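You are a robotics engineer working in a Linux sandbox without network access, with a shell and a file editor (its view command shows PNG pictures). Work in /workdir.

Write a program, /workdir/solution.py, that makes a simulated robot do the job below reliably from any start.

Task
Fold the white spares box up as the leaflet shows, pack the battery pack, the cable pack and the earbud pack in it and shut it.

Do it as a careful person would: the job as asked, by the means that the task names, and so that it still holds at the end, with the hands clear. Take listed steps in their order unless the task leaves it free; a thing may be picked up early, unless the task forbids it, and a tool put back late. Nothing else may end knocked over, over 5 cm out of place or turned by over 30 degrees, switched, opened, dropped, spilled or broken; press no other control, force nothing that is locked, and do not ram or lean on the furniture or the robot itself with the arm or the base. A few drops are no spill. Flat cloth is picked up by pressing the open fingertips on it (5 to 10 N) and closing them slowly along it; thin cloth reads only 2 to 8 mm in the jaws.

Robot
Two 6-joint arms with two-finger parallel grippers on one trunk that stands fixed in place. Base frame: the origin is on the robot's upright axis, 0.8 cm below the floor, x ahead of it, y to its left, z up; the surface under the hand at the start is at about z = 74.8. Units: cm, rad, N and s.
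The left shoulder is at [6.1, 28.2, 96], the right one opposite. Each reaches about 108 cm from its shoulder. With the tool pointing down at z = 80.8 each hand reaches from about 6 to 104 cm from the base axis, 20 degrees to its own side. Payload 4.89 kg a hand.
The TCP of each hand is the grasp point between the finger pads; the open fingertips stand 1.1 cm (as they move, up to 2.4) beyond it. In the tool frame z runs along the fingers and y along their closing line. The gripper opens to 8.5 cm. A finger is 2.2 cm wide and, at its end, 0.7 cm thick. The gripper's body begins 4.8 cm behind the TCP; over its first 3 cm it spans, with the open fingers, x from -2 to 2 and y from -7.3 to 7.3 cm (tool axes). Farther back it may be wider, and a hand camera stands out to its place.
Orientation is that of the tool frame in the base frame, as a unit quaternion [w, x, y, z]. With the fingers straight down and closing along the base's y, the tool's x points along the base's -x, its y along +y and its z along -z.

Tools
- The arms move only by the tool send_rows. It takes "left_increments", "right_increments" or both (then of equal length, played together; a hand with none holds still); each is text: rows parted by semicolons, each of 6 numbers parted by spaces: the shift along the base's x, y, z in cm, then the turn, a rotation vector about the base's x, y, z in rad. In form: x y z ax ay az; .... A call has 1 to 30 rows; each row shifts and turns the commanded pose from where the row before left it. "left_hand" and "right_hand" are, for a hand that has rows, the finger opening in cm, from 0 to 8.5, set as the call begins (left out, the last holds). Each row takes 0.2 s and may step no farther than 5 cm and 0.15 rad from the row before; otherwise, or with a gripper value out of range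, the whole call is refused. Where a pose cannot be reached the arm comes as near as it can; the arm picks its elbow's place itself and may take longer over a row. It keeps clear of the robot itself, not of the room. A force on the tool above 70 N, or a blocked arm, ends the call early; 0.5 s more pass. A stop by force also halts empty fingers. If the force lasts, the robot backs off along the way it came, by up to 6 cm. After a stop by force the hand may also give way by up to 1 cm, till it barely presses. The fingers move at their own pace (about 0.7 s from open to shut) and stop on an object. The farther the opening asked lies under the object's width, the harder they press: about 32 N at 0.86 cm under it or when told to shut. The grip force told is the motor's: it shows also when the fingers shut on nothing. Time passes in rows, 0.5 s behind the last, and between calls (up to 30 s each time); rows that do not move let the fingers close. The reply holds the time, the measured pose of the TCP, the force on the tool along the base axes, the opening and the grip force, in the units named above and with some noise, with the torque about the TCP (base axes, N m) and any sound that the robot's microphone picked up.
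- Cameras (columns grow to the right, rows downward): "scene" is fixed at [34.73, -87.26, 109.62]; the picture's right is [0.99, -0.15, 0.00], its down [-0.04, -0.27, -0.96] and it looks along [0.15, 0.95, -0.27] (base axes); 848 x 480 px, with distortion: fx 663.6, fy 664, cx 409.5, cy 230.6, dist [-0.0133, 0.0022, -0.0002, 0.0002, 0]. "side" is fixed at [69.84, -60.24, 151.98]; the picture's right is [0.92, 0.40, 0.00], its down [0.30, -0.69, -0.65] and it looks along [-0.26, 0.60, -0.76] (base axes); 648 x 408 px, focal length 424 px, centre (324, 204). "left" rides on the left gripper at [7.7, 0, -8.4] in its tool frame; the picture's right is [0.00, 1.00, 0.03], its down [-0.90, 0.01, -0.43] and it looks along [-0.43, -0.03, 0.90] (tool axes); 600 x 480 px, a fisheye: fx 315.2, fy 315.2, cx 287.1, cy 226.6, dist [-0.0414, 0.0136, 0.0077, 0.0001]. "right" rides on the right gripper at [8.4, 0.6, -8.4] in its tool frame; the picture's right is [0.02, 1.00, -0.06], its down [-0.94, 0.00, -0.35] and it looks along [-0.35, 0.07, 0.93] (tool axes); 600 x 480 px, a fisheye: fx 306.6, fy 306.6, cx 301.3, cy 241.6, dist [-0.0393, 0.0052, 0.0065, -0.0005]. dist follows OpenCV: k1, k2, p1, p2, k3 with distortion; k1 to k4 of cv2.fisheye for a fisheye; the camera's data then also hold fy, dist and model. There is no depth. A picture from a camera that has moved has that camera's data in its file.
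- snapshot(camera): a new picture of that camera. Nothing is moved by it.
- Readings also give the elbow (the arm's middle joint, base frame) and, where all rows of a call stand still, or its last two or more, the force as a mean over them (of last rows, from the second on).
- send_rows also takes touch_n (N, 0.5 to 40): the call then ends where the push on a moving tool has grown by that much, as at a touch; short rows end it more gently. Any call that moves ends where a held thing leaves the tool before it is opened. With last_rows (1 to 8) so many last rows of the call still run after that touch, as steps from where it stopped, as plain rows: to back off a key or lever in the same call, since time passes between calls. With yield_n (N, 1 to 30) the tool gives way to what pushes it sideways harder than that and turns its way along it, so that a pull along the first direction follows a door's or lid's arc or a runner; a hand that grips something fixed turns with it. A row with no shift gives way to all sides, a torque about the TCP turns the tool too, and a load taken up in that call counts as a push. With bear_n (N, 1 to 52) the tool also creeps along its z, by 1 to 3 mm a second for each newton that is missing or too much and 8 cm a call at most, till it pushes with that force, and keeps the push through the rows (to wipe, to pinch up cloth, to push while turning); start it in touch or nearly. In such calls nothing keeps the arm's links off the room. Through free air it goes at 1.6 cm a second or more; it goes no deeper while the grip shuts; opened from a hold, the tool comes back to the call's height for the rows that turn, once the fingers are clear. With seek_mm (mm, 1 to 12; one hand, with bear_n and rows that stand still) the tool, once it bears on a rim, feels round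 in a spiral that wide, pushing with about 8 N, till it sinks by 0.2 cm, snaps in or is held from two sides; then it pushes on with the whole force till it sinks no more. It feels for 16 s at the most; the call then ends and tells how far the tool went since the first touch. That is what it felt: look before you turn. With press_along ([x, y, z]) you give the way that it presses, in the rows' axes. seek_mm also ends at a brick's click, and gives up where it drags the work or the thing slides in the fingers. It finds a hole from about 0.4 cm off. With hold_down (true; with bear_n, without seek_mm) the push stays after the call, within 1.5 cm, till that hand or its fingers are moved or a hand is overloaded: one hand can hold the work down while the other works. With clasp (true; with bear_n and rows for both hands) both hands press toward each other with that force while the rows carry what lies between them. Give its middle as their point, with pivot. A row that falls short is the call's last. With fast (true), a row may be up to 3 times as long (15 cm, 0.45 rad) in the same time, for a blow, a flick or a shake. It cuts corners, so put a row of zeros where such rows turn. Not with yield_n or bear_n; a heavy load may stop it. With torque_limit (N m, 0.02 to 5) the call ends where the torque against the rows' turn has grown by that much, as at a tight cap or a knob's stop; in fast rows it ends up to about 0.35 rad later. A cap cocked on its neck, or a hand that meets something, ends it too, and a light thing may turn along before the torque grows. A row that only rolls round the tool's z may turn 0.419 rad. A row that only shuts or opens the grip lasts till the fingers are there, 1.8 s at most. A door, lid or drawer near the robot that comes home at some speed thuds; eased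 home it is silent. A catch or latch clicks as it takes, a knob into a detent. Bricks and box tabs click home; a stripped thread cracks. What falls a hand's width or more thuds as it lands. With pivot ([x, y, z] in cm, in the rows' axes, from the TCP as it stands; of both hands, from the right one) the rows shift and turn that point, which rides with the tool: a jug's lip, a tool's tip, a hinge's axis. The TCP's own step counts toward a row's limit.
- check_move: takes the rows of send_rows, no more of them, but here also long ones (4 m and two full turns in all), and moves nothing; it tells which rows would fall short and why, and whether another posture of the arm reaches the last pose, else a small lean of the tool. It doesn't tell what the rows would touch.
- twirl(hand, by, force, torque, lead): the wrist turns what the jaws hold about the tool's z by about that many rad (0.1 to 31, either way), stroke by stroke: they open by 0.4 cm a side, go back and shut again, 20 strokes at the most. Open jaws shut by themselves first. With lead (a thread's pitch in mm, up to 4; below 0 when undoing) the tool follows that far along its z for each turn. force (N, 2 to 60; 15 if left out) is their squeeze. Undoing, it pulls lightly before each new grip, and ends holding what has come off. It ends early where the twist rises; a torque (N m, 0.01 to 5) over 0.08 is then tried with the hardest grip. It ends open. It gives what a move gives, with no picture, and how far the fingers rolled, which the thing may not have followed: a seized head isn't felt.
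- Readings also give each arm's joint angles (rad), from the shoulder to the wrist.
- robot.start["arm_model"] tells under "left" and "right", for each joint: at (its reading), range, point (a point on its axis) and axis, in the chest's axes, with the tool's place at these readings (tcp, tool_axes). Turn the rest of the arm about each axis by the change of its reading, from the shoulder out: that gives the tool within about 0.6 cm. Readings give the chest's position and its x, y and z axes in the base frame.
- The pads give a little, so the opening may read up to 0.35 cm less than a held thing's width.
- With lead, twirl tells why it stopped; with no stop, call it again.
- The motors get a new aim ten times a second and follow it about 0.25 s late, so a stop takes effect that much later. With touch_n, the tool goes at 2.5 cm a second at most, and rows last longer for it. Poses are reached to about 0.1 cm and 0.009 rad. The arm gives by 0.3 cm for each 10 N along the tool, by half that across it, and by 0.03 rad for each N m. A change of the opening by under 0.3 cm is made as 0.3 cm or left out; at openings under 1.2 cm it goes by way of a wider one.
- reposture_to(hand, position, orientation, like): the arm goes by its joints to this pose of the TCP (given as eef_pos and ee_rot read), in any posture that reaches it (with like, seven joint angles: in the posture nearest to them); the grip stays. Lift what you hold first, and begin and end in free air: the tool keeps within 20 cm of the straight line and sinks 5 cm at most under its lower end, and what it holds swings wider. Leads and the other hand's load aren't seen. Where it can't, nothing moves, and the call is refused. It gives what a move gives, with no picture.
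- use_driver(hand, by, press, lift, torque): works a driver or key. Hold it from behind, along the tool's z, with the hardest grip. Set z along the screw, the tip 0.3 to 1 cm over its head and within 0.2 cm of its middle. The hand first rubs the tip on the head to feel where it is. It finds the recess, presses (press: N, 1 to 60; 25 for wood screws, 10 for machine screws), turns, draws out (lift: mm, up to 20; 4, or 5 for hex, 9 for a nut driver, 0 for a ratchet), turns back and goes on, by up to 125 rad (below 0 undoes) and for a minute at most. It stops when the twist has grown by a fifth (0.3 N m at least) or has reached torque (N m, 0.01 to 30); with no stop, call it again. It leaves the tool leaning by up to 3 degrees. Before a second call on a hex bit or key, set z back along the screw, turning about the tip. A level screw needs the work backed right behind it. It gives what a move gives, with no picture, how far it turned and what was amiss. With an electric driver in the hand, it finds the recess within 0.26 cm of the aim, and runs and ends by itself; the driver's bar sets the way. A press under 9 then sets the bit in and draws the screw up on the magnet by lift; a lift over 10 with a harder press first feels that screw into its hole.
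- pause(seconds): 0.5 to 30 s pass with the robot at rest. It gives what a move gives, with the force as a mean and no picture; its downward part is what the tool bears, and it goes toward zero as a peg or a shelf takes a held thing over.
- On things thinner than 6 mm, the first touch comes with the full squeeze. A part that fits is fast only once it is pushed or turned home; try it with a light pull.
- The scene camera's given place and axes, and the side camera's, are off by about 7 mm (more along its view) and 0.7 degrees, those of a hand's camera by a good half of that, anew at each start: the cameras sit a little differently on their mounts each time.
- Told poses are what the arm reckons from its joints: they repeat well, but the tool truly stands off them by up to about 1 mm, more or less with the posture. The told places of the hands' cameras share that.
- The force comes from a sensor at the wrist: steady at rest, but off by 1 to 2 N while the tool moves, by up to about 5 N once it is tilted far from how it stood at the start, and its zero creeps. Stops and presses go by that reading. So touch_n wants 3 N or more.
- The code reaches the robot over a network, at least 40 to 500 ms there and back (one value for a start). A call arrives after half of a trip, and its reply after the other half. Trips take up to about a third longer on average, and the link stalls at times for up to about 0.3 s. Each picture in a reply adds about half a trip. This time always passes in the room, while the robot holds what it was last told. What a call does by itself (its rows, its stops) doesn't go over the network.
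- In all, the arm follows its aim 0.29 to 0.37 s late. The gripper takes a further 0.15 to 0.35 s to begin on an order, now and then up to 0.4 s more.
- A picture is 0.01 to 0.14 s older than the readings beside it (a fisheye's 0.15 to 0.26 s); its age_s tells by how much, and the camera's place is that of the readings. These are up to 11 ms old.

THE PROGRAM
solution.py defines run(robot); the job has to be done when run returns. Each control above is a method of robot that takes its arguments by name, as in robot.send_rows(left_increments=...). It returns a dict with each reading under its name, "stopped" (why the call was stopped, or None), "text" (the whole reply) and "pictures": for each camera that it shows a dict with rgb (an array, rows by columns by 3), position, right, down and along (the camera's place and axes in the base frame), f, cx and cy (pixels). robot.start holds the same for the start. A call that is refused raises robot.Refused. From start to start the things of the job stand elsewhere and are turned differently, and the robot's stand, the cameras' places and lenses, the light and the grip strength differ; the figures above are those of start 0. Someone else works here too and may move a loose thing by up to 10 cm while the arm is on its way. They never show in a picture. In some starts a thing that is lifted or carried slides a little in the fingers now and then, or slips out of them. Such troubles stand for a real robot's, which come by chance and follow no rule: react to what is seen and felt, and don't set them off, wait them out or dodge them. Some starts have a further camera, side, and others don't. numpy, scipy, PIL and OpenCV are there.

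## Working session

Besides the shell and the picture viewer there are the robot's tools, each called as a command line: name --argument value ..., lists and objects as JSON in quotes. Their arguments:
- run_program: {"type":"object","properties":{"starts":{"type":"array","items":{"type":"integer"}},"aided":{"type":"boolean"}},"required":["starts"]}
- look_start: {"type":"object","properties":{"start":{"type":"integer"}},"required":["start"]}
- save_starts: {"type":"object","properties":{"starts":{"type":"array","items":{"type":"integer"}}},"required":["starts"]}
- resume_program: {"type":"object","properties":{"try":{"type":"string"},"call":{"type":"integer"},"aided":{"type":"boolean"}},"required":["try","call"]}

Start 0 reads:
time_s: 0.0
left_eef_pos: [69.41, 28.88, 98.38]
left_ee_rot: [0.0, 0.0, 1.0, 0.0]
left_ft_force: [0.0, 0.0, 0.0]
left_wrist_torque: [0.0, 0.0, 0.0]
left_opening: 8.51
left_grip_force: 0.1
left_joint angles: [-0.005, 0.393, 0.0, 1.508, 1.901, 1.571, -0.005]
left_elbow: [22.31, 41.39, 135.31]
right_eef_pos: [53.19, -17.69, 100.73]
right_ee_rot: [-0.001, 0.0, 1.0, 0.0]
right_ft_force: [0.0, 0.0, 0.0]
right_wrist_torque: [0.0, 0.0, 0.0]
right_opening: 8.51
right_grip_force: 0.1
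right_joint angles: [0.22, 0.106, 0.0, 1.81, 1.916, 1.571, 0.222]
right_elbow: [10.29, -40.3, 138.3]
chest position: [0.01, -0.02, 95.99]
chest axes: [[1.0, 0.0, 0.0], [0.0, 1.0, 0.0], [0.0, 0.0, 1.0]]
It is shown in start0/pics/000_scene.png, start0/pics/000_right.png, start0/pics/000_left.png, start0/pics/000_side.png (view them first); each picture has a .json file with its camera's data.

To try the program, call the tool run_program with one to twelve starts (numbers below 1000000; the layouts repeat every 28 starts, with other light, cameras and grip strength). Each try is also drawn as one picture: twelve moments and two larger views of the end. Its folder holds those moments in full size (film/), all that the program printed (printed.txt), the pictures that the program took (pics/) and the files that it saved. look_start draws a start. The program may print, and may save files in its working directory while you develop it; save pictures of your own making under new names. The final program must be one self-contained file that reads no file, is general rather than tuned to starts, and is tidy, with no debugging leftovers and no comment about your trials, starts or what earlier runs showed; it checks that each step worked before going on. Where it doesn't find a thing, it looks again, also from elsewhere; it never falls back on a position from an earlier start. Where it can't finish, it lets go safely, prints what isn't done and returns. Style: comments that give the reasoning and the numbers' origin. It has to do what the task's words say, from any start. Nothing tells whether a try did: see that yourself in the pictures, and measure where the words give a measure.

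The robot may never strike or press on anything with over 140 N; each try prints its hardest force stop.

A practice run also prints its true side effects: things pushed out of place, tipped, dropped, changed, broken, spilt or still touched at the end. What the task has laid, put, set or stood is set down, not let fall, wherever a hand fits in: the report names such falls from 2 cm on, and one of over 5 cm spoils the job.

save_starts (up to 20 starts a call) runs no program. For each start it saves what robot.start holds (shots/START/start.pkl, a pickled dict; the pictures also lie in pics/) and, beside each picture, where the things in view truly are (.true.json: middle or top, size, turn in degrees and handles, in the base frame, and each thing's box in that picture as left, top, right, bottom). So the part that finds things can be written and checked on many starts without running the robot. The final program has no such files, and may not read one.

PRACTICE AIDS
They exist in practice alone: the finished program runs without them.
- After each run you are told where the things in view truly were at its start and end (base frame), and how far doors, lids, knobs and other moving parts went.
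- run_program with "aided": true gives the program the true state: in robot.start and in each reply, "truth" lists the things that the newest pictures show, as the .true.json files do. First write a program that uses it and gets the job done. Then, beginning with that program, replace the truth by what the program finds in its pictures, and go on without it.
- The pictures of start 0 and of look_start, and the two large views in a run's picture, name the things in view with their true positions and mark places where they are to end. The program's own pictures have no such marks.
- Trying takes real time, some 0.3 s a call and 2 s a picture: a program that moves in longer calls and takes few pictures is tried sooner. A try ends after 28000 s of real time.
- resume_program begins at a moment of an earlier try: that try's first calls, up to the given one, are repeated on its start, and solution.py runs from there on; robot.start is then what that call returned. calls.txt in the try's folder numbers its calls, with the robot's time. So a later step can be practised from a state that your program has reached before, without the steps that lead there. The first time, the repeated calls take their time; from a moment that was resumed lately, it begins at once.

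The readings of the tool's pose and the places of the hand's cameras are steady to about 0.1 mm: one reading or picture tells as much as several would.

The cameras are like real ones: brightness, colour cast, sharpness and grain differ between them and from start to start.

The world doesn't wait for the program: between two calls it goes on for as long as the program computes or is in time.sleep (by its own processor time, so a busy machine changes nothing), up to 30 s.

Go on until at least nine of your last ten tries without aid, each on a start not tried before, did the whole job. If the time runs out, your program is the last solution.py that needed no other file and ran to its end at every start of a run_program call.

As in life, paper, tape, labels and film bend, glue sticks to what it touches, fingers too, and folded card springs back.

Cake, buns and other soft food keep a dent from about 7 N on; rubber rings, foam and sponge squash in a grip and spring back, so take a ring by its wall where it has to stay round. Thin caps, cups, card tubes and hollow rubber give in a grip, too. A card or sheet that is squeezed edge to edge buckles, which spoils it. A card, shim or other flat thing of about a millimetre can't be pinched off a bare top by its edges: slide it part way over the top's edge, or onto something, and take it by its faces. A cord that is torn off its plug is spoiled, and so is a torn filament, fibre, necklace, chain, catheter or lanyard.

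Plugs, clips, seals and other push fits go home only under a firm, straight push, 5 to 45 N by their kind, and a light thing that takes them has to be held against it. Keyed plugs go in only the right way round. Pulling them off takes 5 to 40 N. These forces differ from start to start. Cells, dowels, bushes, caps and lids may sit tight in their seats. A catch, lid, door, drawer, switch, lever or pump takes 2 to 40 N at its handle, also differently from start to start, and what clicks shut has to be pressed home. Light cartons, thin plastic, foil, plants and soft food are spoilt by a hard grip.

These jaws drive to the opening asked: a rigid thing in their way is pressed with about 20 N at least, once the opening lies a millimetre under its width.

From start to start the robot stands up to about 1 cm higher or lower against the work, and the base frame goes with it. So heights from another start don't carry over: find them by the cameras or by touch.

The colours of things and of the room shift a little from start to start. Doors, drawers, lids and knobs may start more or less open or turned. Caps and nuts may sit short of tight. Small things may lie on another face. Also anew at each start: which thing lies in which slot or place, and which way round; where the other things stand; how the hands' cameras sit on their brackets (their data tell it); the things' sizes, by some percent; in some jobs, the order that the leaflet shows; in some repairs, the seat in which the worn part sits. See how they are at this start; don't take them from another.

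```bash
cd /workdir && ls -laR . | head -50 && cat start0/pics/*.json
```

```text
.:
total 16
drwxr-xr-x  4 agent agent 4096 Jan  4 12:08 .
drwxr-xr-x 22 root  root  4096 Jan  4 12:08 ..
drwxr-xr-x  2 agent agent 4096 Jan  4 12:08 pics
drwxr-xr-x  3 agent agent 4096 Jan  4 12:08 start0

./pics:
total 8
drwxr-xr-x 2 agent agent 4096 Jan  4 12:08 .
drwxr-xr-x 4 agent agent 4096 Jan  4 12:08 ..

./start0:
total 12
drwxr-xr-x 3 agent agent 4096 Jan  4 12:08 .
drwxr-xr-x 4 agent agent 4096 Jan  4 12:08 ..
drwxr-xr-x 2 agent agent 4096 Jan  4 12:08 pics

./start0/pics:
total 1784
drwxr-xr-x 2 agent agent   4096 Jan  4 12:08 .
drwxr-xr-x 3 agent agent   4096 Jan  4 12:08 ..
-rw-r--r-- 1 agent agent    272 Jan  1  1970 000_left.json
-rw-r--r-- 1 agent agent 376146 Jan  1  1970 000_left.png
-rw-r--r-- 1 agent agent    272 Jan  1  1970 000_right.json
-rw-r--r-- 1 agent agent 390045 Jan  1  1970 000_right.png
-rw-r--r-- 1 agent agent    276 Jan  1  1970 000_scene.json
-rw-r--r-- 1 agent agent 598128 Jan  1  1970 000_scene.png
-rw-r--r-- 1 agent agent    196 Jan  1  1970 000_side.json
-rw-r--r-- 1 agent agent 429579 Jan  1  1970 000_side.png
{"position": [61.72, 28.99, 106.78], "right": [0.0042, 0.9996, -0.0272], "down": [0.9033, 0.0078, 0.4289], "along": [0.429, -0.0264, -0.9029], "f": 315.2, "cx": 287.1, "cy": 226.6, "fy": 315.2, "dist": [-0.0414, 0.0136, 0.0077, 0.0001], "model": "fisheye", "age_s": 0.184}{"position": [44.92, -17.03, 109.2], "right": [-0.0245, 0.9976, 0.0643], "down": [0.9363, 0.0003, 0.3513], "along": [0.3504, 0.0688, -0.934], "f": 306.6, "cx": 301.3, "cy": 241.6, "fy": 306.6, "dist": [-0.0393, 0.0052, 0.0065, -0.0005], "model": "fisheye", "age_s": 0.193}{"position": [34.73, -87.26, 109.62], "right": [0.9884, -0.1521, 0.0], "down": [-0.0418, -0.2717, -0.9615],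 "along": [0.1462, 0.9503, -0.2749], "f": 663.6, "cx": 409.5, "cy": 230.6, "fy": 664.0, "dist": [-0.0133, 0.0022, -0.0002, 0.0002, 0], "model": "radial", "age_s": 0.086}{"position": [69.84, -60.24, 151.98], "right": [0.9159, 0.4015, 0.0], "down": [0.3045, -0.6947, -0.6517], "along": [-0.2617, 0.5969, -0.7585], "f": 424.5, "cx": 324.0, "cy": 204.0, "age_s": 0.075}
```

View /workdir/start0/pics/000_scene.png

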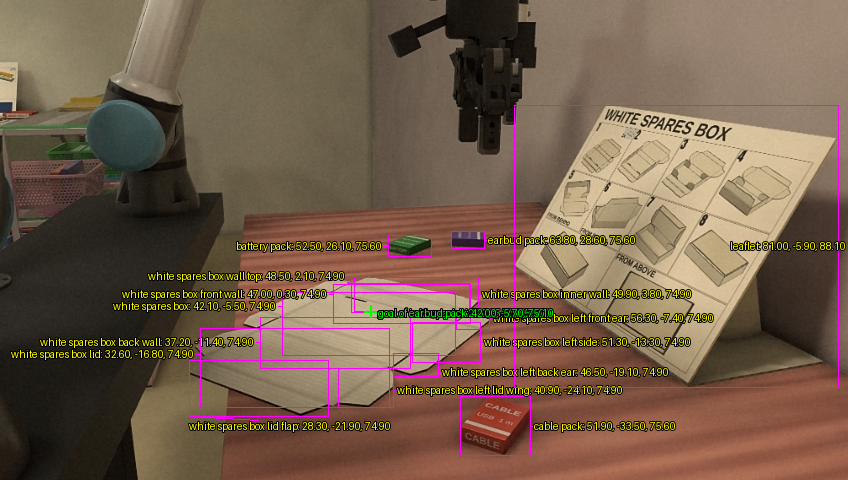

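View /workdir/start0/pics/000_right.png

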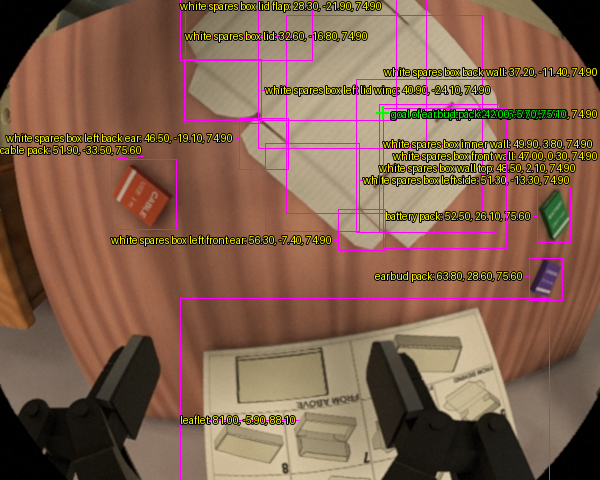

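View /workdir/start0/pics/000_left.png

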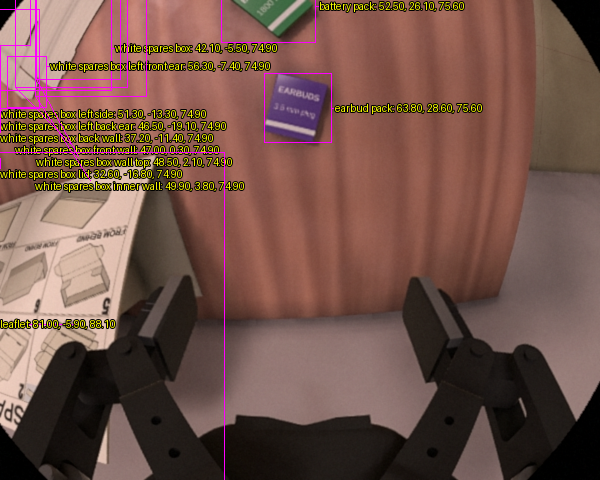

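View /workdir/start0/pics/000_side.png

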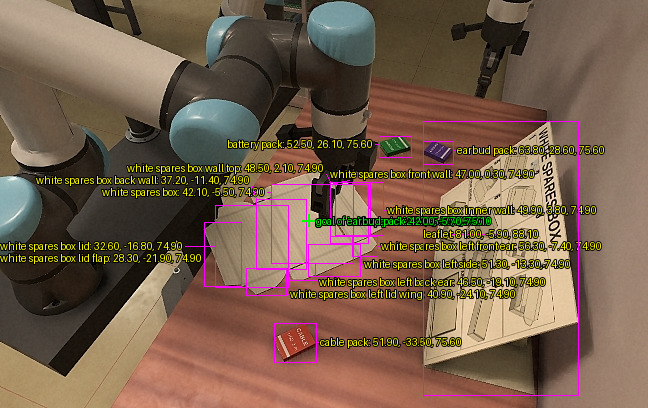

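save_starts --starts '[0,1,2,3,4,5,6,7,8,9,10,11,12,13]'

```text
shots/0: start.pkl, pics/000_scene.true.json, pics/000_right.true.json, pics/000_left.true.json, pics/000_side.true.json
shots/1: start.pkl, pics/000_scene.true.json, pics/000_right.true.json, pics/000_left.true.json, pics/000_side.true.json
shots/2: start.pkl, pics/000_scene.true.json, pics/000_right.true.json, pics/000_left.true.json, pics/000_side.true.json
shots/3: start.pkl, pics/000_scene.true.json, pics/000_right.true.json, pics/000_left.true.json, pics/000_side.true.json
shots/4: start.pkl, pics/000_scene.true.json, pics/000_right.true.json, pics/000_left.true.json, pics/000_side.true.json
shots/5: start.pkl, pics/000_scene.true.json, pics/000_right.true.json, pics/000_left.true.json, pics/000_side.true.json
shots/6: start.pkl, pics/000_scene.true.json, pics/000_right.true.json, pics/000_left.true.json, pics/000_side.true.json
shots/7: start.pkl, pics/000_scene.true.json, pics/000_right.true.json, pics/000_left.true.json, pics/000_side.true.json
shots/8: start.pkl, pics/000_scene.true.json, pics/000_right.true.json, pics/000_left.true.json, pics/000_side.true.json
shots/9: start.pkl, pics/000_scene.true.json, pics/000_right.true.json, pics/000_left.true.json, pics/000_side.true.json
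shots/10: start.pkl, pics/000_scene.true.json, pics/000_right.true.json, pics/000_left.true.json, pics/000_side.true.json
shots/11: start.pkl, pics/000_scene.true.json, pics/000_right.true.json, pics/000_left.true.json, pics/000_side.true.json
shots/12: start.pkl, pics/000_scene.true.json, pics/000_right.true.json, pics/000_left.true.json, pics/000_side.true.json
shots/13: start.pkl, pics/000_scene.true.json, pics/000_right.true.json, pics/000_left.true.json, pics/000_side.true.json
```

```bash
cd /workdir && nproc && free -g && python3 -V && pip list 2>/dev/null | head -80
```

```text
2
               total        used        free      shared  buff/cache   available
Mem:               3           0           3           0           0           3
Swap:              0           0           0
Python 3.13.15
```

```bash
cd /workdir && cat shots/0/pics/000_scene.true.json; echo; cat shots/0/pics/000_side.true.json; echo; python3 -c "
import pickle
d=pickle.load(open('shots/0/start.pkl','rb'))
for k,v in d.items():
    if k=='pictures':
        for c,p in v.items(): print(c,{a:(b if a!='rgb' else b.shape) for a,b in p.items()})
    else: print(k,v)
import numpy,scipy,cv2,PIL;print(numpy.__version__,scipy.__version__,cv2.__version__,PIL.__version__)
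"; python3 -c "import matplotlib; print(matplotlib.__version__)"; python3 -c "import mujoco"; which gcc g++
```

```text
{"time_s": 0.0, "things": [{"name": "white spares box", "centre": [42.1, -5.5, 74.9], "size": [20.3, 11.3, 0.3], "yaw": 140.0, "tilt": 0, "foot_top_z": [74.8, 75.1], "box": [282, 292, 455, 355]}, {"name": "battery pack", "centre": [52.5, 26.1, 75.6], "size": [4.9, 7.0, 1.6], "yaw": 136.0, "tilt": 0, "foot_top_z": [74.8, 76.4], "box": [388, 235, 431, 256]}, {"name": "white spares box inside", "top": [42.0, -5.7, 75.1], "size": [17.6, 7.6], "yaw": 140.0}, {"name": "cable pack", "centre": [51.9, -33.5, 75.6], "size": [4.4, 6.5, 1.6], "yaw": -39.0, "tilt": 0, "foot_top_z": [74.8, 76.4], "box": [460, 396, 530, 455]}, {"name": "earbud pack", "centre": [63.8, 28.6, 75.6], "size": [4.9, 6.0, 1.6], "yaw": 76.0, "tilt": 0, "foot_top_z": [74.8, 76.4], "box": [451, 231, 484, 248]}, {"name": "white spares box left side", "centre": [51.3, -13.3, 74.9], "moves": "turns", "axis": [-0.64, -0.76, 0.0], "pivot": [49.8, -12.1, 74.9], "now": 0.0, "shut_open": [90.0, 0.0], "box": [412, 322, 480, 362]}, {"name": "white spares box left back ear", "centre": [46.5, -19.1, 74.9], "handles": [[44.8, -19.8, 74.9]], "moves": "turns", "axis": [-0.76, 0.64, 0.0], "pivot": [48.0, -17.4, 74.9], "now": 0.0, "shut_open": [90.0, 0.0], "box": [393, 353, 438, 376]}, {"name": "white spares box left front ear", "centre": [56.3, -7.4, 74.9], "handles": [[56.9, -5.5, 74.9]], "moves": "turns", "axis": [0.76, -0.64, 0.0], "pivot": [54.8, -9.3, 74.9], "now": -0.0, "shut_open": [90.0, 0.0], "box": [456, 310, 489, 329]}, {"name": "white spares box left lid wing", "centre": [40.9, -24.1, 74.9], "handles": [[41.1, -25.4, 74.9]], "moves": "turns", "axis": [-0.64, -0.76, 0.0], "pivot": [40.0, -23.1, 74.9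], "now": 0.0, "shut_open": [90.0, 0.0], "box": [338, 368, 393, 407]}, {"name": "white spares box back wall", "centre": [37.2, -11.4, 74.9], "moves": "turns", "axis": [-0.76, 0.64, 0.0], "pivot": [38.4, -9.9, 74.9], "now": -0.0, "shut_open": [90.0, 0.0], "box": [260, 317, 410, 368]}, {"name": "white spares box front wall", "centre": [47.0, 0.3, 74.9], "moves": "turns", "axis": [0.76, -0.64, 0.0], "pivot": [45.7, -1.2, 74.9], "now": -0.0, "shut_open": [90.0, 0.0], "box": [333, 284, 470, 323]}, {"name": "white spares box wall top", "centre": [48.5, 2.1, 74.9], "moves": "turns", "axis": [0.76, -0.64, 0.0], "pivot": [48.2, 1.8, 74.9], "now": -0.0, "shut_open": [90.0, 0.0], "box": [351, 283, 469, 312]}, {"name": "white spares box lid", "centre": [32.6, -16.8, 74.9], "moves": "turns", "axis": [-0.76, 0.64, 0.0], "pivot": [35.9, -12.8, 74.9], "now": -0.0, "shut_open": [90.0, 0.0], "box": [200, 328, 389, 407]}, {"name": "white spares box inner wall", "centre": [49.9, 3.8, 74.9], "handles": [[50.6, 4.6, 74.9]], "moves": "turns", "axis": [0.76, -0.64, 0.0], "pivot": [48.7, 2.3, 74.9], "now": -0.0, "shut_open": [90.0, 0.0], "box": [354, 277, 478, 311]}, {"name": "leaflet", "centre": [81.0, -5.9, 88.1], "size": [42.0, 19.3, 26.5], "yaw": -81.0, "tilt": 0, "foot_top_z": [74.8, 101.3], "box": [514, 105, 838, 387]}, {"name": "white spares box lid flap", "centre": [28.3, -21.9, 74.9], "handles": [[27.8, -22.5, 74.9]], "moves": "turns", "axis": [-0.76, 0.64, 0.0], "pivot": [29.3, -20.7, 74.9], "now": 0.0, "shut_open": [90.0, 0.0], "box": [189, 360, 328, 416]}]}
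{"time_s": 0.0, "things": [{"name": "white spares box", "centre": [42.1, -5.5, 74.9], "size": [20.3, 11.3, 0.3], "yaw": 140.0, "tilt": 0, "foot_top_z": [74.8, 75.1], "box": [271, 184, 353, 263]}, {"name": "battery pack", "centre": [52.5, 26.1, 75.6], "size": [4.9, 7.0, 1.6], "yaw": 136.0, "tilt": 0, "foot_top_z": [74.8, 76.4], "box": [379, 136, 411, 157]}, {"name": "white spares box inside", "top": [42.0, -5.7, 75.1], "size": [17.6, 7.6], "yaw": 140.0}, {"name": "cable pack", "centre": [51.9, -33.5, 75.6], "size": [4.4, 6.5, 1.6], "yaw": -39.0, "tilt": 0, "foot_top_z": [74.8, 76.4], "box": [274, 323, 316, 362]}, {"name": "earbud pack", "centre": [63.8, 28.6, 75.6], "size": [4.9, 6.0, 1.6], "yaw": 76.0, "tilt": 0, "foot_top_z": [74.8, 76.4], "box": [423, 141, 453, 164]}, {"name": "white spares box left side", "centre": [51.3, -13.3, 74.9], "moves": "turns", "axis": [-0.64, -0.76, 0.0], "pivot": [49.8, -12.1, 74.9], "now": 0.0, "shut_open": [90.0, 0.0], "box": [308, 244, 360, 276]}, {"name": "white spares box left back ear", "centre": [46.5, -19.1, 74.9], "handles": [[44.8, -19.8, 74.9]], "moves": "turns", "axis": [-0.76, 0.64, 0.0], "pivot": [48.0, -17.4, 74.9], "now": 0.0, "shut_open": [90.0, 0.0], "box": [288, 263, 315, 280]}, {"name": "white spares box left front ear", "centre": [56.3, -7.4, 74.9], "handles": [[56.9, -5.5, 74.9]], "moves": "turns", "axis": [0.76, -0.64, 0.0], "pivot": [54.8, -9.3, 74.9], "now": -0.0, "shut_open": [90.0, 0.0], "box": [352, 236, 377, 256]}, {"name": "white spares box left lid wing", "centre": [40.9, -24.1, 74.9], "handles": [[41.1, -25.4, 74.9]], "moves": "turns", "axis": [-0.64, -0.76, 0.0], "pivot": [40.0, -23.1, 74.9], "now": 0.0, "shut_open": [90.0, 0.0], "box": [246, 268, 286, 295]}, {"name": "white spares box back wall", "centre":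 [37.2, -11.4, 74.9], "moves": "turns", "axis": [-0.76, 0.64, 0.0], "pivot": [38.4, -9.9, 74.9], "now": -0.0, "shut_open": [90.0, 0.0], "box": [256, 199, 306, 269]}, {"name": "white spares box front wall", "centre": [47.0, 0.3, 74.9], "moves": "turns", "axis": [0.76, -0.64, 0.0], "pivot": [45.7, -1.2, 74.9], "now": -0.0, "shut_open": [90.0, 0.0], "box": [330, 184, 368, 243]}, {"name": "white spares box wall top", "centre": [48.5, 2.1, 74.9], "moves": "turns", "axis": [0.76, -0.64, 0.0], "pivot": [48.2, 1.8, 74.9], "now": -0.0, "shut_open": [90.0, 0.0], "box": [330, 182, 370, 236]}, {"name": "white spares box lid", "centre": [32.6, -16.8, 74.9], "moves": "turns", "axis": [-0.76, 0.64, 0.0], "pivot": [35.9, -12.8, 74.9], "now": -0.0, "shut_open": [90.0, 0.0], "box": [215, 205, 288, 287]}, {"name": "white spares box inner wall", "centre": [49.9, 3.8, 74.9], "handles": [[50.6, 4.6, 74.9]], "moves": "turns", "axis": [0.76, -0.64, 0.0], "pivot": [48.7, 2.3, 74.9], "now": -0.0, "shut_open": [90.0, 0.0], "box": [335, 182, 383, 235]}, {"name": "leaflet", "centre": [81.0, -5.9, 88.1], "size": [42.0, 19.3, 26.5], "yaw": -81.0, "tilt": 0, "foot_top_z": [74.8, 101.3], "box": [423, 121, 578, 395]}, {"name": "white spares box lid flap", "centre": [28.3, -21.9, 74.9], "handles": [[27.8, -22.5, 74.9]], "moves": "turns", "axis": [-0.76, 0.64, 0.0], "pivot": [29.3, -20.7, 74.9], "now": 0.0, "shut_open": [90.0, 0.0], "box": [204, 222, 241, 286]}]}
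stopped None
text time_s: 0.0
left_eef_pos: [69.41, 28.88, 98.38]
left_ee_rot: [0.0, 0.0, 1.0, 0.0]
left_ft_force: [0.0, 0.0, 0.0]
left_wrist_torque: [0.0, 0.0, 0.0]
left_opening: 8.51
left_grip_force: 0.1
left_joint angles: [-0.005, 0.393, 0.0, 1.508, 1.901, 1.571, -0.005]
left_elbow: [22.31, 41.39, 135.31]
right_eef_pos: [53.19, -17.69, 100.73]
right_ee_rot: [-0.001, 0.0, 1.0, 0.0]
right_ft_force: [0.0, 0.0, 0.0]
right_wrist_torque: [0.0, 0.0, 0.0]
right_opening: 8.51
right_grip_force: 0.1
right_joint angles: [0.22, 0.106, 0.0, 1.81, 1.916, 1.571, 0.222]
right_elbow: [10.29, -40.3, 138.3]
chest position: [0.01, -0.02, 95.99]
chest axes: [[1.0, 0.0, 0.0], [0.0, 1.0, 0.0], [0.0, 0.0, 1.0]]
time_s 0.0
left_eef_pos [69.41, 28.88, 98.38]
left_ee_rot [0.0, 0.0, 1.0, 0.0]
left_ft_force [0.0, 0.0, 0.0]
left_wrist_torque [0.0, 0.0, 0.0]
left_opening 8.51
left_grip_force 0.1
left_joint angles [-0.005, 0.393, 0.0, 1.508, 1.901, 1.571, -0.005]
left_elbow [22.31, 41.39, 135.31]
right_eef_pos [53.19, -17.69, 100.73]
right_ee_rot [-0.001, 0.0, 1.0, 0.0]
right_ft_force [0.0, 0.0, 0.0]
right_wrist_torque [0.0, 0.0, 0.0]
right_opening 8.51
right_grip_force 0.1
right_joint angles [0.22, 0.106, 0.0, 1.81, 1.916, 1.571, 0.222]
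right_elbow [10.29, -40.3, 138.3]
chest position [0.01, -0.02, 95.99]
chest axes [[1.0, 0.0, 0.0], [0.0, 1.0, 0.0], [0.0, 0.0, 1.0]]
scene {'position': array([ 34.73, -87.26, 109.62]), 'right': array([ 0.9884, -0.1521,  0.    ]), 'down': array([-0.0418, -0.2717, -0.9615]), 'along': array([ 0.1462,  0.9503, -0.2749]), 'f': 663.6, 'cx': 409.5, 'cy': 230.6, 'fy': 664.0, 'dist': array([-0.0133,  0.0022, -0.0002,  0.0002,  0.    ]), 'model': 'radial', 'age_s': 0.086, 'rgb': (480, 848, 3)}
right {'position': array([ 44.92, -17.03, 109.2 ]), 'right': array([-0.0245,  0.9976,  0.0643]), 'down': array([9.363e-01, 3.000e-04, 3.513e-01]), 'along': array([ 0.3504,  0.0688, -0.934 ]), 'f': 306.6, 'cx': 301.3, 'cy': 241.6, 'fy': 306.6, 'dist': array([-0.0393,  0.0052,  0.0065, -0.0005]), 'model': 'fisheye', 'age_s': 0.193, 'rgb': (480, 600, 3)}
left {'position': array([ 61.72,  28.99, 106.78]), 'right': array([ 0.0042,  0.9996, -0.0272]), 'down': array([0.9033, 0.0078, 0.4289]), 'along': array([ 0.429 , -0.0264, -0.9029]), 'f': 315.2, 'cx': 287.1, 'cy': 226.6, 'fy': 315.2, 'dist': array([-0.0414,  0.0136,  0.0077,  0.0001]), 'model': 'fisheye', 'age_s': 0.184, 'rgb': (480, 600, 3)}
side {'position': array([ 69.84, -60.24, 151.98]), 'right': array([0.9159, 0.4015, 0.    ]), 'down': array([ 0.3045, -0.6947, -0.6517]), 'along': array([-0.2617,  0.5969, -0.7585]), 'f': 424.5, 'cx': 324.0, 'cy': 204.0, 'age_s': 0.075, 'rgb': (408, 648, 3)}
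arm_model {'left': {'at': [-0.00436, 0.39252, 0.0, 1.50814, 1.90101, 1.57062, -0.00436], 'range': [[-2.96706, 2.96706], [-1.65806, 1.95477], [0.0, 0.0], [0.03491, 2.86234], [-1.15192, 4.76475], [-2.96706, 2.96706], [-3.05433, 3.05433]], 'point': [[6.0, 42.0, 0.0], [6.06, 28.2, 0.0], [6.06, 28.2, 0.0], [22.26, 41.37, 39.27], [59.34, 41.54, 26.57], [59.4, 28.84, 26.57], [69.4, 28.88, 16.57]], 'axis': [[0.0, 0.0, -1.0], [-0.0044, 1.0, 0.0], [0.0, 0.0, 0.0], [-0.0044, 1.0, 0.0], [0.0044, -1.0, 0.0], [1.0, 0.0044, 0.0003], [-0.0003, 0.0001, 1.0]], 'slides': [False, False, False, False, False, False, False], 'tcp': [69.41, 28.88, 2.37], 'tool_axes': [[-1.0, 0.0, -0.0003], [0.0, 1.0, -0.0001], [0.0003, -0.0001, -1.0]]}, 'right': {'at': [0.22044, 0.10681, 0.0, 1.8106, 1.9162, 1.5708, 0.22096], 'range': [[-2.96706, 2.96706], [-1.65806, 1.95477], [0.0, 0.0], [0.03491, 2.86234], [-1.15192, 4.76475], [-2.96706, 2.96706], [-3.05433, 3.05433]], 'point': [[6.0, -42.0, 0.0], [2.98, -28.53, 0.0], [2.98, -28.53, 0.0], [10.27, -40.33, 42.26], [46.24, -32.26, 28.95], [43.47, -19.87, 28.95], [53.21, -17.68, 18.94]], 'axis': [[0.0, 0.0, 1.0], [-0.2187, 0.9758, 0.0], [0.0, 0.0, 0.0], [-0.2187, 0.9758, 0.0], [0.2187, -0.9758, 0.0], [-0.9758, -0.2187, 0.001], [-0.001, -0.0002, -1.0]], 'slides': [False, False, False, False, False, False, False], 'tcp': [53.2, -17.69, 4.73], 'tool_axes': [[-1.0, 0.0004, 0.001], [0.0004, 1.0, -0.0002], [-0.001, -0.0002, -1.0]]}}
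2.3.5 1.16.1 4.12.0 12.3.0Traceback (most recent call last):
  File "<string>", line 1, in <module>
    import matplotlib; print(matplotlib.__version__)
    ^^^^^^^^^^^^^^^^^
ModuleNotFoundError: No module named 'matplotlib'
which: no gcc in (/usr/local/sbin:/usr/local/bin:/usr/sbin:/usr/bin:/sbin:/bin)
which: no g++ in (/usr/local/sbin:/usr/local/bin:/usr/sbin:/usr/bin:/sbin:/bin)
```

save_starts --starts '[14,15,16,17,18,19,20,21,22,23,24,25,26,27]'

```text
shots/14: start.pkl, pics/000_scene.true.json, pics/000_right.true.json, pics/000_left.true.json, pics/000_side.true.json
shots/15: start.pkl, pics/000_scene.true.json, pics/000_right.true.json, pics/000_left.true.json, pics/000_side.true.json
shots/16: start.pkl, pics/000_scene.true.json, pics/000_right.true.json, pics/000_left.true.json, pics/000_side.true.json
shots/17: start.pkl, pics/000_scene.true.json, pics/000_right.true.json, pics/000_left.true.json, pics/000_side.true.json
shots/18: start.pkl, pics/000_scene.true.json, pics/000_right.true.json, pics/000_left.true.json, pics/000_side.true.json
shots/19: start.pkl, pics/000_scene.true.json, pics/000_right.true.json, pics/000_left.true.json, pics/000_side.true.json
shots/20: start.pkl, pics/000_scene.true.json, pics/000_right.true.json, pics/000_left.true.json, pics/000_side.true.json
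shots/21: start.pkl, pics/000_scene.true.json, pics/000_right.true.json, pics/000_left.true.json, pics/000_side.true.json
shots/22: start.pkl, pics/000_scene.true.json, pics/000_right.true.json, pics/000_left.true.json, pics/000_side.true.json
shots/23: start.pkl, pics/000_scene.true.json, pics/000_right.true.json, pics/000_left.true.json, pics/000_side.true.json
shots/24: start.pkl, pics/000_scene.true.json, pics/000_right.true.json, pics/000_left.true.json, pics/000_side.true.json
shots/25: start.pkl, pics/000_scene.true.json, pics/000_right.true.json, pics/000_left.true.json, pics/000_side.true.json
shots/26: start.pkl, pics/000_scene.true.json, pics/000_right.true.json, pics/000_left.true.json, pics/000_side.true.json
shots/27: start.pkl, pics/000_scene.true.json, pics/000_right.true.json, pics/000_left.true.json, pics/000_side.true.json
```

```bash
cd /workdir && python3 -c "
import importlib.metadata as m
for d in m.distributions(): print(d.metadata['Name'], d.version)"; cat > summ.py <<'E'
import json,glob,pickle,numpy as np
for s in range(28):
    T={}
    for f in glob.glob(f'shots/{s}/pics/*.true.json'):
        for t in json.load(open(f))['things']: T[t['name']]=t
    d=pickle.load(open(f'shots/{s}/start.pkl','rb'))
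    b=T['white spares box']
    print(s,'box',b['centre'],b['size'],b['yaw'],'in',T['white spares box inside']['size'],'leaf',T['leaflet']['centre'],T['leaflet']['yaw'], list(d['pictures']), 'L',d['left_eef_pos'],'R',d['right_eef_pos'])
    for n in ['battery pack','cable pack','earbud pack']:
        if n in T: print('     ',n,T[n]['centre'],T[n]['size'],T[n]['yaw'],T[n]['tilt'])
    print('     other',[n for n in T if not n.startswith('white') and 'pack' not in n and n!='leaflet'], d['pictures']['scene']['position'])
E
python3 summ.py
```

```text
opencv-python-headless 4.12.0.88
PyOpenGL 3.1.10
scipy 1.16.1
pillow 12.3.0
fsspec 2024.12.0
numpy 2.3.5
absl-py 2.2.2
glfw 2.10.0
mujoco 3.10.0
etils 1.12.0
typing_extensions 4.15.0
importlib_resources 6.4.4
zipp 3.21.0
0 box [42.1, -5.5, 74.9] [20.3, 11.3, 0.3] 140.0 in [17.6, 7.6] leaf [81.0, -5.9, 88.1] -81.0 ['scene', 'right', 'left', 'side'] L [69.41, 28.88, 98.38] R [53.19, -17.69, 100.73]
      battery pack [52.5, 26.1, 75.6] [4.9, 7.0, 1.6] 136.0 0
      cable pack [51.9, -33.5, 75.6] [4.4, 6.5, 1.6] -39.0 0
      earbud pack [63.8, 28.6, 75.6] [4.9, 6.0, 1.6] 76.0 0
     other [] [ 34.73 -87.26 109.62]Traceback (most recent call last):
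  File "/workdir/summ.py", line 8, in <module>
    print(s,'box',b['centre'],b['size'],b['yaw'],'in',T['white spares box inside']['size'],'leaf',T['leaflet']['centre'],T['leaflet']['yaw'], list(d['pictures']), 'L',d['left_eef_pos'],'R',d['right_eef_pos'])
                                                                                                  ~^^^^^^^^^^^
KeyError: 'leaflet'
```

```bash
cd /workdir && mkdir -p v && python3 -c "
from PIL import Image
for k in range(2):
    W=Image.new('RGB',(4*486,4*306))
    for i in range(14):
        s=k*14+i
        im=Image.open(f'shots/{s}/pics/000_side.png').resize((486,306))
        W.paste(im,((i%4)*486,(i//4)*306))
    W.save(f'v/side{k}.png')
im=Image.open('shots/0/pics/000_scene.png').crop((500,90,848,400)).resize((1392,1240),Image.LANCZOS);im.save('v/leaf.png')
"
```

```text
(no output)
```

```bash
cd /workdir && sed -i "s/T\['leaflet'\]\['centre'\],T\['leaflet'\]\['yaw'\]/[(T[n]['centre'],T[n]['yaw']) for n in T if 'leaflet' in n]/" summ.py && python3 summ.py
```

```text
0 box [42.1, -5.5, 74.9] [20.3, 11.3, 0.3] 140.0 in [17.6, 7.6] leaf [([81.0, -5.9, 88.1], -81.0)] ['scene', 'right', 'left', 'side'] L [69.41, 28.88, 98.38] R [53.19, -17.69, 100.73]
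      battery pack [52.5, 26.1, 75.6] [4.9, 7.0, 1.6] 136.0 0
      cable pack [51.9, -33.5, 75.6] [4.4, 6.5, 1.6] -39.0 0
      earbud pack [63.8, 28.6, 75.6] [4.9, 6.0, 1.6] 76.0 0
     other [] [ 34.73 -87.26 109.62]
1 box [51.2, -7.8, 73.4] [20.3, 11.3, 0.3] -109.0 in [17.6, 7.6] leaf [] ['scene', 'right', 'left', 'side'] L [52.4, 19.91, 98.14] R [60.61, -24.02, 102.59]
      battery pack [52.5, 19.5, 74.1] [4.3, 6.1, 1.5] 6.0 0
      cable pack [68.6, 30.0, 74.0] [4.4, 6.4, 1.5] 137.0 0
      earbud pack [63.6, -33.2, 74.1] [4.4, 5.4, 1.7] -179.0 0
     other [] [ -6.15  98.04 124.92]
2 box [47.0, -2.7, 73.4] [20.3, 11.3, 0.3] -113.0 in [17.6, 7.6] leaf [([84.8, -3.8, 86.5], -94.0)] ['scene', 'right', 'left', 'side'] L [62.66, 34.72, 106.4] R [59.13, -16.92, 102.99]
      battery pack [39.1, 18.2, 74.1] [4.9, 7.0, 1.7] 42.0 0
      cable pack [51.5, 26.4, 74.0] [4.7, 6.9, 1.5] -139.0 0
      earbud pack [44.5, -25.8, 74.1] [4.3, 5.2, 1.7] -176.0 0
     other [] [  1.97  72.36 108.86]
3 box [62.2, -1.9, 73.5] [20.3, 11.3, 0.3] -107.0 in [17.6, 7.6] leaf [] ['scene', 'right', 'left', 'side'] L [66.59, 36.72, 101.73] R [57.47, -27.6, 97.93]
      battery pack [49.9, 27.8, 74.2] [4.6, 6.6, 1.7] 90.0 0
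      cable pack [50.0, 17.7, 74.1] [4.6, 6.6, 1.6] -162.0 0
      earbud pack [47.3, -26.2, 74.1] [4.6, 5.6, 1.5] -39.0 0
     other [] [ 37.07 -81.79 103.57]
4 box [48.2, -12.5, 73.8] [20.3, 11.3, 0.3] -17.0 in [17.6, 7.6] leaf [] ['scene', 'right', 'left', 'side'] L [54.12, 14.72, 107.73] R [50.06, -36.29, 102.82]
      battery pack [57.5, -41.3, 74.4] [4.9, 7.0, 1.6] 71.0 0
      cable pack [53.7, 16.2, 74.4] [4.3, 6.2, 1.6] 105.0 0
      earbud pack [68.6, 14.7, 74.5] [4.6, 5.6, 1.6] -88.0 0
     other [] [  6.99 -79.3  109.64]
5 box [38.8, 21.9, 74.4] [20.3, 11.3, 0.3] -78.0 in [17.6, 7.6] leaf [([73.8, -2.5, 87.5], -100.0)] ['scene', 'right', 'left', 'side'] L [39.41, 52.51, 106.64] R [47.04, 6.2, 107.67]
      battery pack [41.5, 45.0, 75.0] [4.6, 6.6, 1.5] -172.0 0
      cable pack [43.8, -31.4, 75.1] [4.5, 6.6, 1.7] -137.0 0
      earbud pack [50.0, 40.6, 75.1] [4.4, 5.4, 1.7] -168.0 0
     other [] [ 30.69  95.9  118.54]
6 box [41.1, 3.6, 74.3] [20.3, 11.3, 0.3] -106.0 in [17.6, 7.6] leaf [([83.7, 1.4, 87.4], -79.0)] ['scene', 'right', 'left', 'side'] L [57.57, 37.53, 101.07] R [59.61, -20.9, 106.68]
      battery pack [57.8, 20.5, 75.0] [4.7, 6.8, 1.7] 104.0 0
      cable pack [64.8, -29.9, 75.0] [4.3, 6.3, 1.6] -22.0 0
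      earbud pack [34.8, 28.1, 75.0] [4.9, 5.9, 1.6] 35.0 0
     other [] [ 25.2  -79.76 125.04]
7 box [38.3, 4.3, 74.9] [20.3, 11.3, 0.3] -130.0 in [17.6, 7.6] leaf [([76.9, -12.9, 88.0], -88.0)] ['scene', 'right', 'left', 'side'] L [57.33, 38.52, 106.07] R [54.66, -12.34, 103.78]
      battery pack [45.6, 26.5, 75.6] [5.0, 7.1, 1.7] 119.0 0
      cable pack [54.9, 19.3, 75.5] [4.2, 6.1, 1.5] -83.0 0
      earbud pack [34.4, -26.5, 75.5] [4.7, 5.8, 1.6] 18.0 0
     other [] [   9.1  -109.49  132.34]
8 box [48.1, 2.2, 74.9] [20.3, 11.3, 0.3] -105.0 in [17.6, 7.6] leaf [] ['scene', 'right', 'left', 'side'] L [62.67, 40.39, 108.17] R [58.33, -19.23, 108.04]
      battery pack [80.2, 19.4, 75.5] [4.5, 6.4, 1.6] -43.0 0
      cable pack [56.7, 26.1, 75.6] [4.1, 6.0, 1.7] 73.0 0
      earbud pack [53.9, -19.9, 75.6] [4.3, 5.2, 1.7] 104.0 0
     other [] [ 15.14  74.8  124.09]
9 box [58.8, -4.1, 73.6] [20.3, 11.3, 0.3] -79.0 in [17.6, 7.6] leaf [] ['scene', 'right', 'left', 'side'] L [60.66, 31.37, 105.48] R [63.31, -22.23, 99.75]
      battery pack [60.6, -23.0, 74.3] [4.3, 6.1, 1.7] -57.0 0
      cable pack [76.0, 24.5, 74.2] [4.4, 6.4, 1.5] -58.0 0
      earbud pack [59.4, 20.8, 74.4] [4.8, 5.8, 1.7] 136.0 0
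     other [] [ 36.4   77.98 115.45]
10 box [77.4, -3.5, 74.0] [20.3, 11.3, 0.3] 87.0 in [17.6, 7.6] leaf [] ['scene', 'right', 'left', 'side'] L [70.72, 27.02, 101.2] R [68.13, -29.83, 99.01]
      battery pack [67.4, 22.6, 74.6] [4.8, 6.9, 1.5] -123.0 0
      cable pack [87.7, 22.8, 74.6] [4.4, 6.5, 1.6] 126.0 0
      earbud pack [72.1, -27.2, 74.6] [4.6, 5.6, 1.5] 114.0 0
     other [] [ 21.02  66.82 108.95]
11 box [44.5, -2.3, 75.0] [20.3, 11.3, 0.3] -136.0 in [17.6, 7.6] leaf [([78.7, 5.4, 88.1], -96.0)] ['scene', 'right', 'left', 'side'] L [58.53, 26.48, 99.15] R [61.88, -19.29, 108.13]
      battery pack [44.2, 21.0, 75.6] [4.3, 6.2, 1.6] -40.0 0
      cable pack [36.3, -25.7, 75.7] [4.6, 6.7, 1.7] -60.0 0
      earbud pack [66.5, 29.6, 75.6] [4.4, 5.4, 1.5] -4.0 0
     other [] [ 18.59  80.42 114.68]
12 box [42.8, 12.2, 73.3] [20.3, 11.3, 0.3] 106.0 in [17.6, 7.6] leaf [([77.1, 6.2, 86.4], -87.0)] ['scene', 'right', 'left', 'side'] L [47.72, 43.86, 107.26] R [61.67, -6.86, 97.56]
      battery pack [40.6, 42.8, 73.9] [4.5, 6.5, 1.5] -158.0 0
      cable pack [60.9, 41.8, 74.0] [4.3, 6.3, 1.7] 154.0 0
      earbud pack [32.6, -14.2, 74.0] [4.4, 5.3, 1.6] 95.0 0
     other [] [ 12.87 -61.81 125.86]
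13 box [53.4, -9.6, 74.7] [20.3, 11.3, 0.3] 47.0 in [17.6, 7.6] leaf [([81.4, -6.9, 87.8], -95.0)] ['scene', 'right', 'left', 'side'] L [54.01, 15.09, 99.77] R [65.34, -26.89, 102.51]
      battery pack [37.5, -37.8, 75.3] [4.9, 7.0, 1.5] -107.0 0
      cable pack [49.2, 26.2, 75.4] [4.3, 6.2, 1.7] -101.0 0
      earbud pack [63.7, 14.4, 75.4] [4.7, 5.8, 1.7] 87.0 0
     other [] [ 38.25  77.39 117.35]
14 box [38.0, -14.5, 73.3] [20.3, 11.3, 0.3] -99.0 in [17.6, 7.6] leaf [([81.5, -12.0, 86.4], -95.0)] ['scene', 'right', 'left', 'side'] L [64.15, 8.28, 101.07] R [50.52, -31.8, 96.79]
      battery pack [43.3, -34.5, 73.9] [4.3, 6.2, 1.6] 68.0 0
      cable pack [38.0, 10.6, 73.9] [4.7, 6.9, 1.6] -132.0 0
      earbud pack [67.9, 12.6, 73.9] [4.8, 5.9, 1.5] 162.0 0
     other [] [  7.75  98.6  118.02]
15 box [72.4, 7.2, 73.3] [20.3, 11.3, 0.3] 141.0 in [17.6, 7.6] leaf [] ['scene', 'right', 'left', 'side'] L [71.32, 35.48, 101.55] R [60.23, -24.8, 96.61]
      battery pack [81.6, 28.0, 73.9] [4.4, 6.4, 1.6] -116.0 0
      cable pack [73.7, -31.5, 73.9] [4.3, 6.3, 1.5] 65.0 0
      earbud pack [69.4, 29.6, 73.9] [4.7, 5.8, 1.5] 18.0 0
     other [] [ -3.98  83.8  134.76]
16 box [71.1, -1.9, 73.6] [20.3, 11.3, 0.3] -69.0 in [17.6, 7.6] leaf [] ['scene', 'right', 'left', 'side'] L [60.78, 30.05, 101.17] R [61.73, -20.28, 101.46]
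      battery pack [82.1, 28.5, 74.3] [4.5, 6.5, 1.5] 164.0 0
      cable pack [83.8, -27.3, 74.3] [4.5, 6.5, 1.7] -52.0 0
      earbud pack [66.1, 24.1, 74.3] [4.3, 5.2, 1.6] 52.0 0
     other [] [ 73.08 -86.66 104.6 ]
17 box [62.1, -2.4, 74.6] [20.3, 11.3, 0.3] -68.0 in [17.6, 7.6] leaf [] ['scene', 'right', 'left', 'side'] L [54.81, 23.75, 104.5] R [52.22, -20.5, 106.45]
      battery pack [80.3, 23.7, 75.3] [4.7, 6.7, 1.6] 10.0 0
      cable pack [74.2, -21.5, 75.2] [4.6, 6.6, 1.5] -72.0 0
      earbud pack [60.8, 16.9, 75.3] [4.3, 5.2, 1.7] 123.0 0
     other [] [ 56.13 -76.71 124.5 ]
18 box [55.8, -12.4, 75.0] [20.3, 11.3, 0.3] 0.0 in [17.6, 7.6] leaf [([92.7, 7.2, 88.1], -94.0)] ['scene', 'right', 'left', 'side'] L [64.26, 21.31, 105.61] R [58.46, -31.83, 106.35]
      battery pack [54.6, 25.1, 75.7] [4.3, 6.2, 1.6] -119.0 0
      cable pack [73.8, 35.3, 75.7] [4.5, 6.6, 1.6] -171.0 0
      earbud pack [65.7, -34.0, 75.6] [4.9, 5.9, 1.5] -165.0 0
     other [] [ 17.85 111.31 124.41]
19 box [60.4, 5.3, 75.1] [20.3, 11.3, 0.3] 128.0 in [17.6, 7.6] leaf [] ['scene', 'right', 'left', 'side'] L [50.44, 31.94, 99.84] R [53.34, -17.28, 108.32]
      battery pack [47.2, 27.0, 75.8] [4.2, 6.1, 1.7] 140.0 0
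      cable pack [38.5, 20.1, 75.7] [4.5, 6.6, 1.5] 160.0 0
      earbud pack [69.8, -9.8, 75.8] [4.9, 6.0, 1.6] -32.0 0
     other [] [  1.39  73.72 105.7 ]
20 box [46.1, -3.6, 73.8] [20.3, 11.3, 0.3] 15.0 in [17.6, 7.6] leaf [([77.8, 1.3, 86.9], -92.0)] ['scene', 'right', 'left', 'side'] L [64.36, 34.49, 105.01] R [52.12, -20.68, 104.95]
      battery pack [49.2, 39.2, 74.4] [4.9, 7.1, 1.6] 179.0 0
      cable pack [25.3, -27.7, 74.5] [4.8, 6.9, 1.7] 89.0 0
      earbud pack [26.0, 3.5, 74.5] [4.7, 5.7, 1.7] 93.0 0
     other [] [  7.59  82.1  125.48]
21 box [46.1, -9.6, 74.1] [20.3, 11.3, 0.3] 44.0 in [17.6, 7.6] leaf [([78.6, -5.9, 87.2], -98.0)] ['scene', 'right', 'left', 'side'] L [53.35, 17.13, 106.14] R [60.11, -25.17, 107.67]
      battery pack [49.2, 28.7, 74.8] [4.6, 6.7, 1.7] -59.0 0
      cable pack [57.9, 15.2, 74.8] [4.7, 6.9, 1.7] -29.0 0
      earbud pack [38.3, -30.2, 74.8] [4.8, 5.8, 1.6] -173.0 0
     other [] [ 16.17 107.09 135.92]
22 box [59.7, 1.8, 73.4] [20.3, 11.3, 0.3] 178.0 in [17.6, 7.6] leaf [([89.6, -10.2, 86.5], -91.0)] ['scene', 'right', 'left', 'side'] L [55.92, 24.91, 97.99] R [65.82, -27.76, 97.67]
      battery pack [61.8, 23.5, 74.1] [5.0, 7.1, 1.7] 78.0 0
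      cable pack [61.4, -25.8, 74.1] [4.7, 6.9, 1.6] 6.0 0
      earbud pack [49.8, 25.9, 74.0] [4.4, 5.3, 1.6] 108.0 0
     other [] [  2.32 -63.54 109.32]
23 box [41.3, -8.5, 74.7] [20.3, 11.3, 0.3] -111.0 in [17.6, 7.6] leaf [([81.5, -24.3, 87.8], -105.0)] ['scene', 'right', 'left', 'side'] L [52.87, 18.68, 98.69] R [58.03, -36.3, 100.52]
      battery pack [54.6, 17.2, 75.3] [4.7, 6.7, 1.5] 59.0 0
      cable pack [44.2, 17.0, 75.3] [4.2, 6.2, 1.5] -77.0 0
      earbud pack [40.0, -33.6, 75.3] [4.6, 5.7, 1.5] 96.0 0
     other [] [  9.32  67.22 110.91]
24 box [60.1, -9.9, 74.0] [20.3, 11.3, 0.3] -177.0 in [17.6, 7.6] leaf [([86.0, -8.0, 87.1], -85.0)] ['scene', 'right', 'left', 'side'] L [58.49, 29.54, 105.45] R [65.63, -35.97, 103.87]
      battery pack [39.0, -26.3, 74.6] [4.8, 6.8, 1.6] 132.0 0
      cable pack [54.3, 27.4, 74.6] [4.6, 6.7, 1.5] 49.0 0
      earbud pack [41.2, 18.9, 74.7] [4.6, 5.7, 1.6] 97.0 0
     other [] [  15.42 -119.9   112.58]
25 box [50.8, 4.2, 73.4] [20.3, 11.3, 0.3] -158.0 in [17.6, 7.6] leaf [([82.0, 2.9, 86.5], -92.0)] ['scene', 'right', 'left', 'side'] L [51.41, 32.25, 104.74] R [55.33, -8.94, 97.63]
      battery pack [45.3, -30.3, 74.0] [4.6, 6.5, 1.6] -137.0 0
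      cable pack [38.2, 40.6, 74.1] [4.3, 6.3, 1.7] -19.0 0
      earbud pack [39.5, 30.8, 74.0] [4.6, 5.6, 1.5] -139.0 0
     other [] [ 14.8   81.   123.25]
26 box [43.9, -13.3, 73.8] [20.3, 11.3, 0.3] 27.0 in [17.6, 7.6] leaf [([72.3, -0.5, 86.9], -88.0)] ['scene', 'right', 'left', 'side'] L [62.06, 12.85, 99.66] R [52.21, -37.98, 104.7]
      battery pack [24.9, -27.4, 74.5] [4.3, 6.1, 1.7] 94.0 0
      cable pack [38.7, 16.4, 74.5] [4.3, 6.2, 1.7] 64.0 0
      earbud pack [29.9, 12.1, 74.5] [4.7, 5.7, 1.7] 69.0 0
     other [] [ 29.44 -93.29 104.71]
27 box [48.2, -5.2, 74.6] [20.3, 11.3, 0.3] 159.0 in [17.6, 7.6] leaf [([88.2, -3.0, 87.7], -96.0)] ['scene', 'right', 'left', 'side'] L [58.33, 19.66, 107.74] R [61.97, -19.01, 105.25]
      battery pack [39.6, 16.6, 75.3] [4.5, 6.5, 1.6] 104.0 0
      cable pack [43.8, 33.4, 75.3] [4.2, 6.1, 1.7] 102.0 0
      earbud pack [53.8, -29.9, 75.2] [4.5, 5.5, 1.5] 31.0 0
     other [] [ 17.05  76.91 111.73]
```

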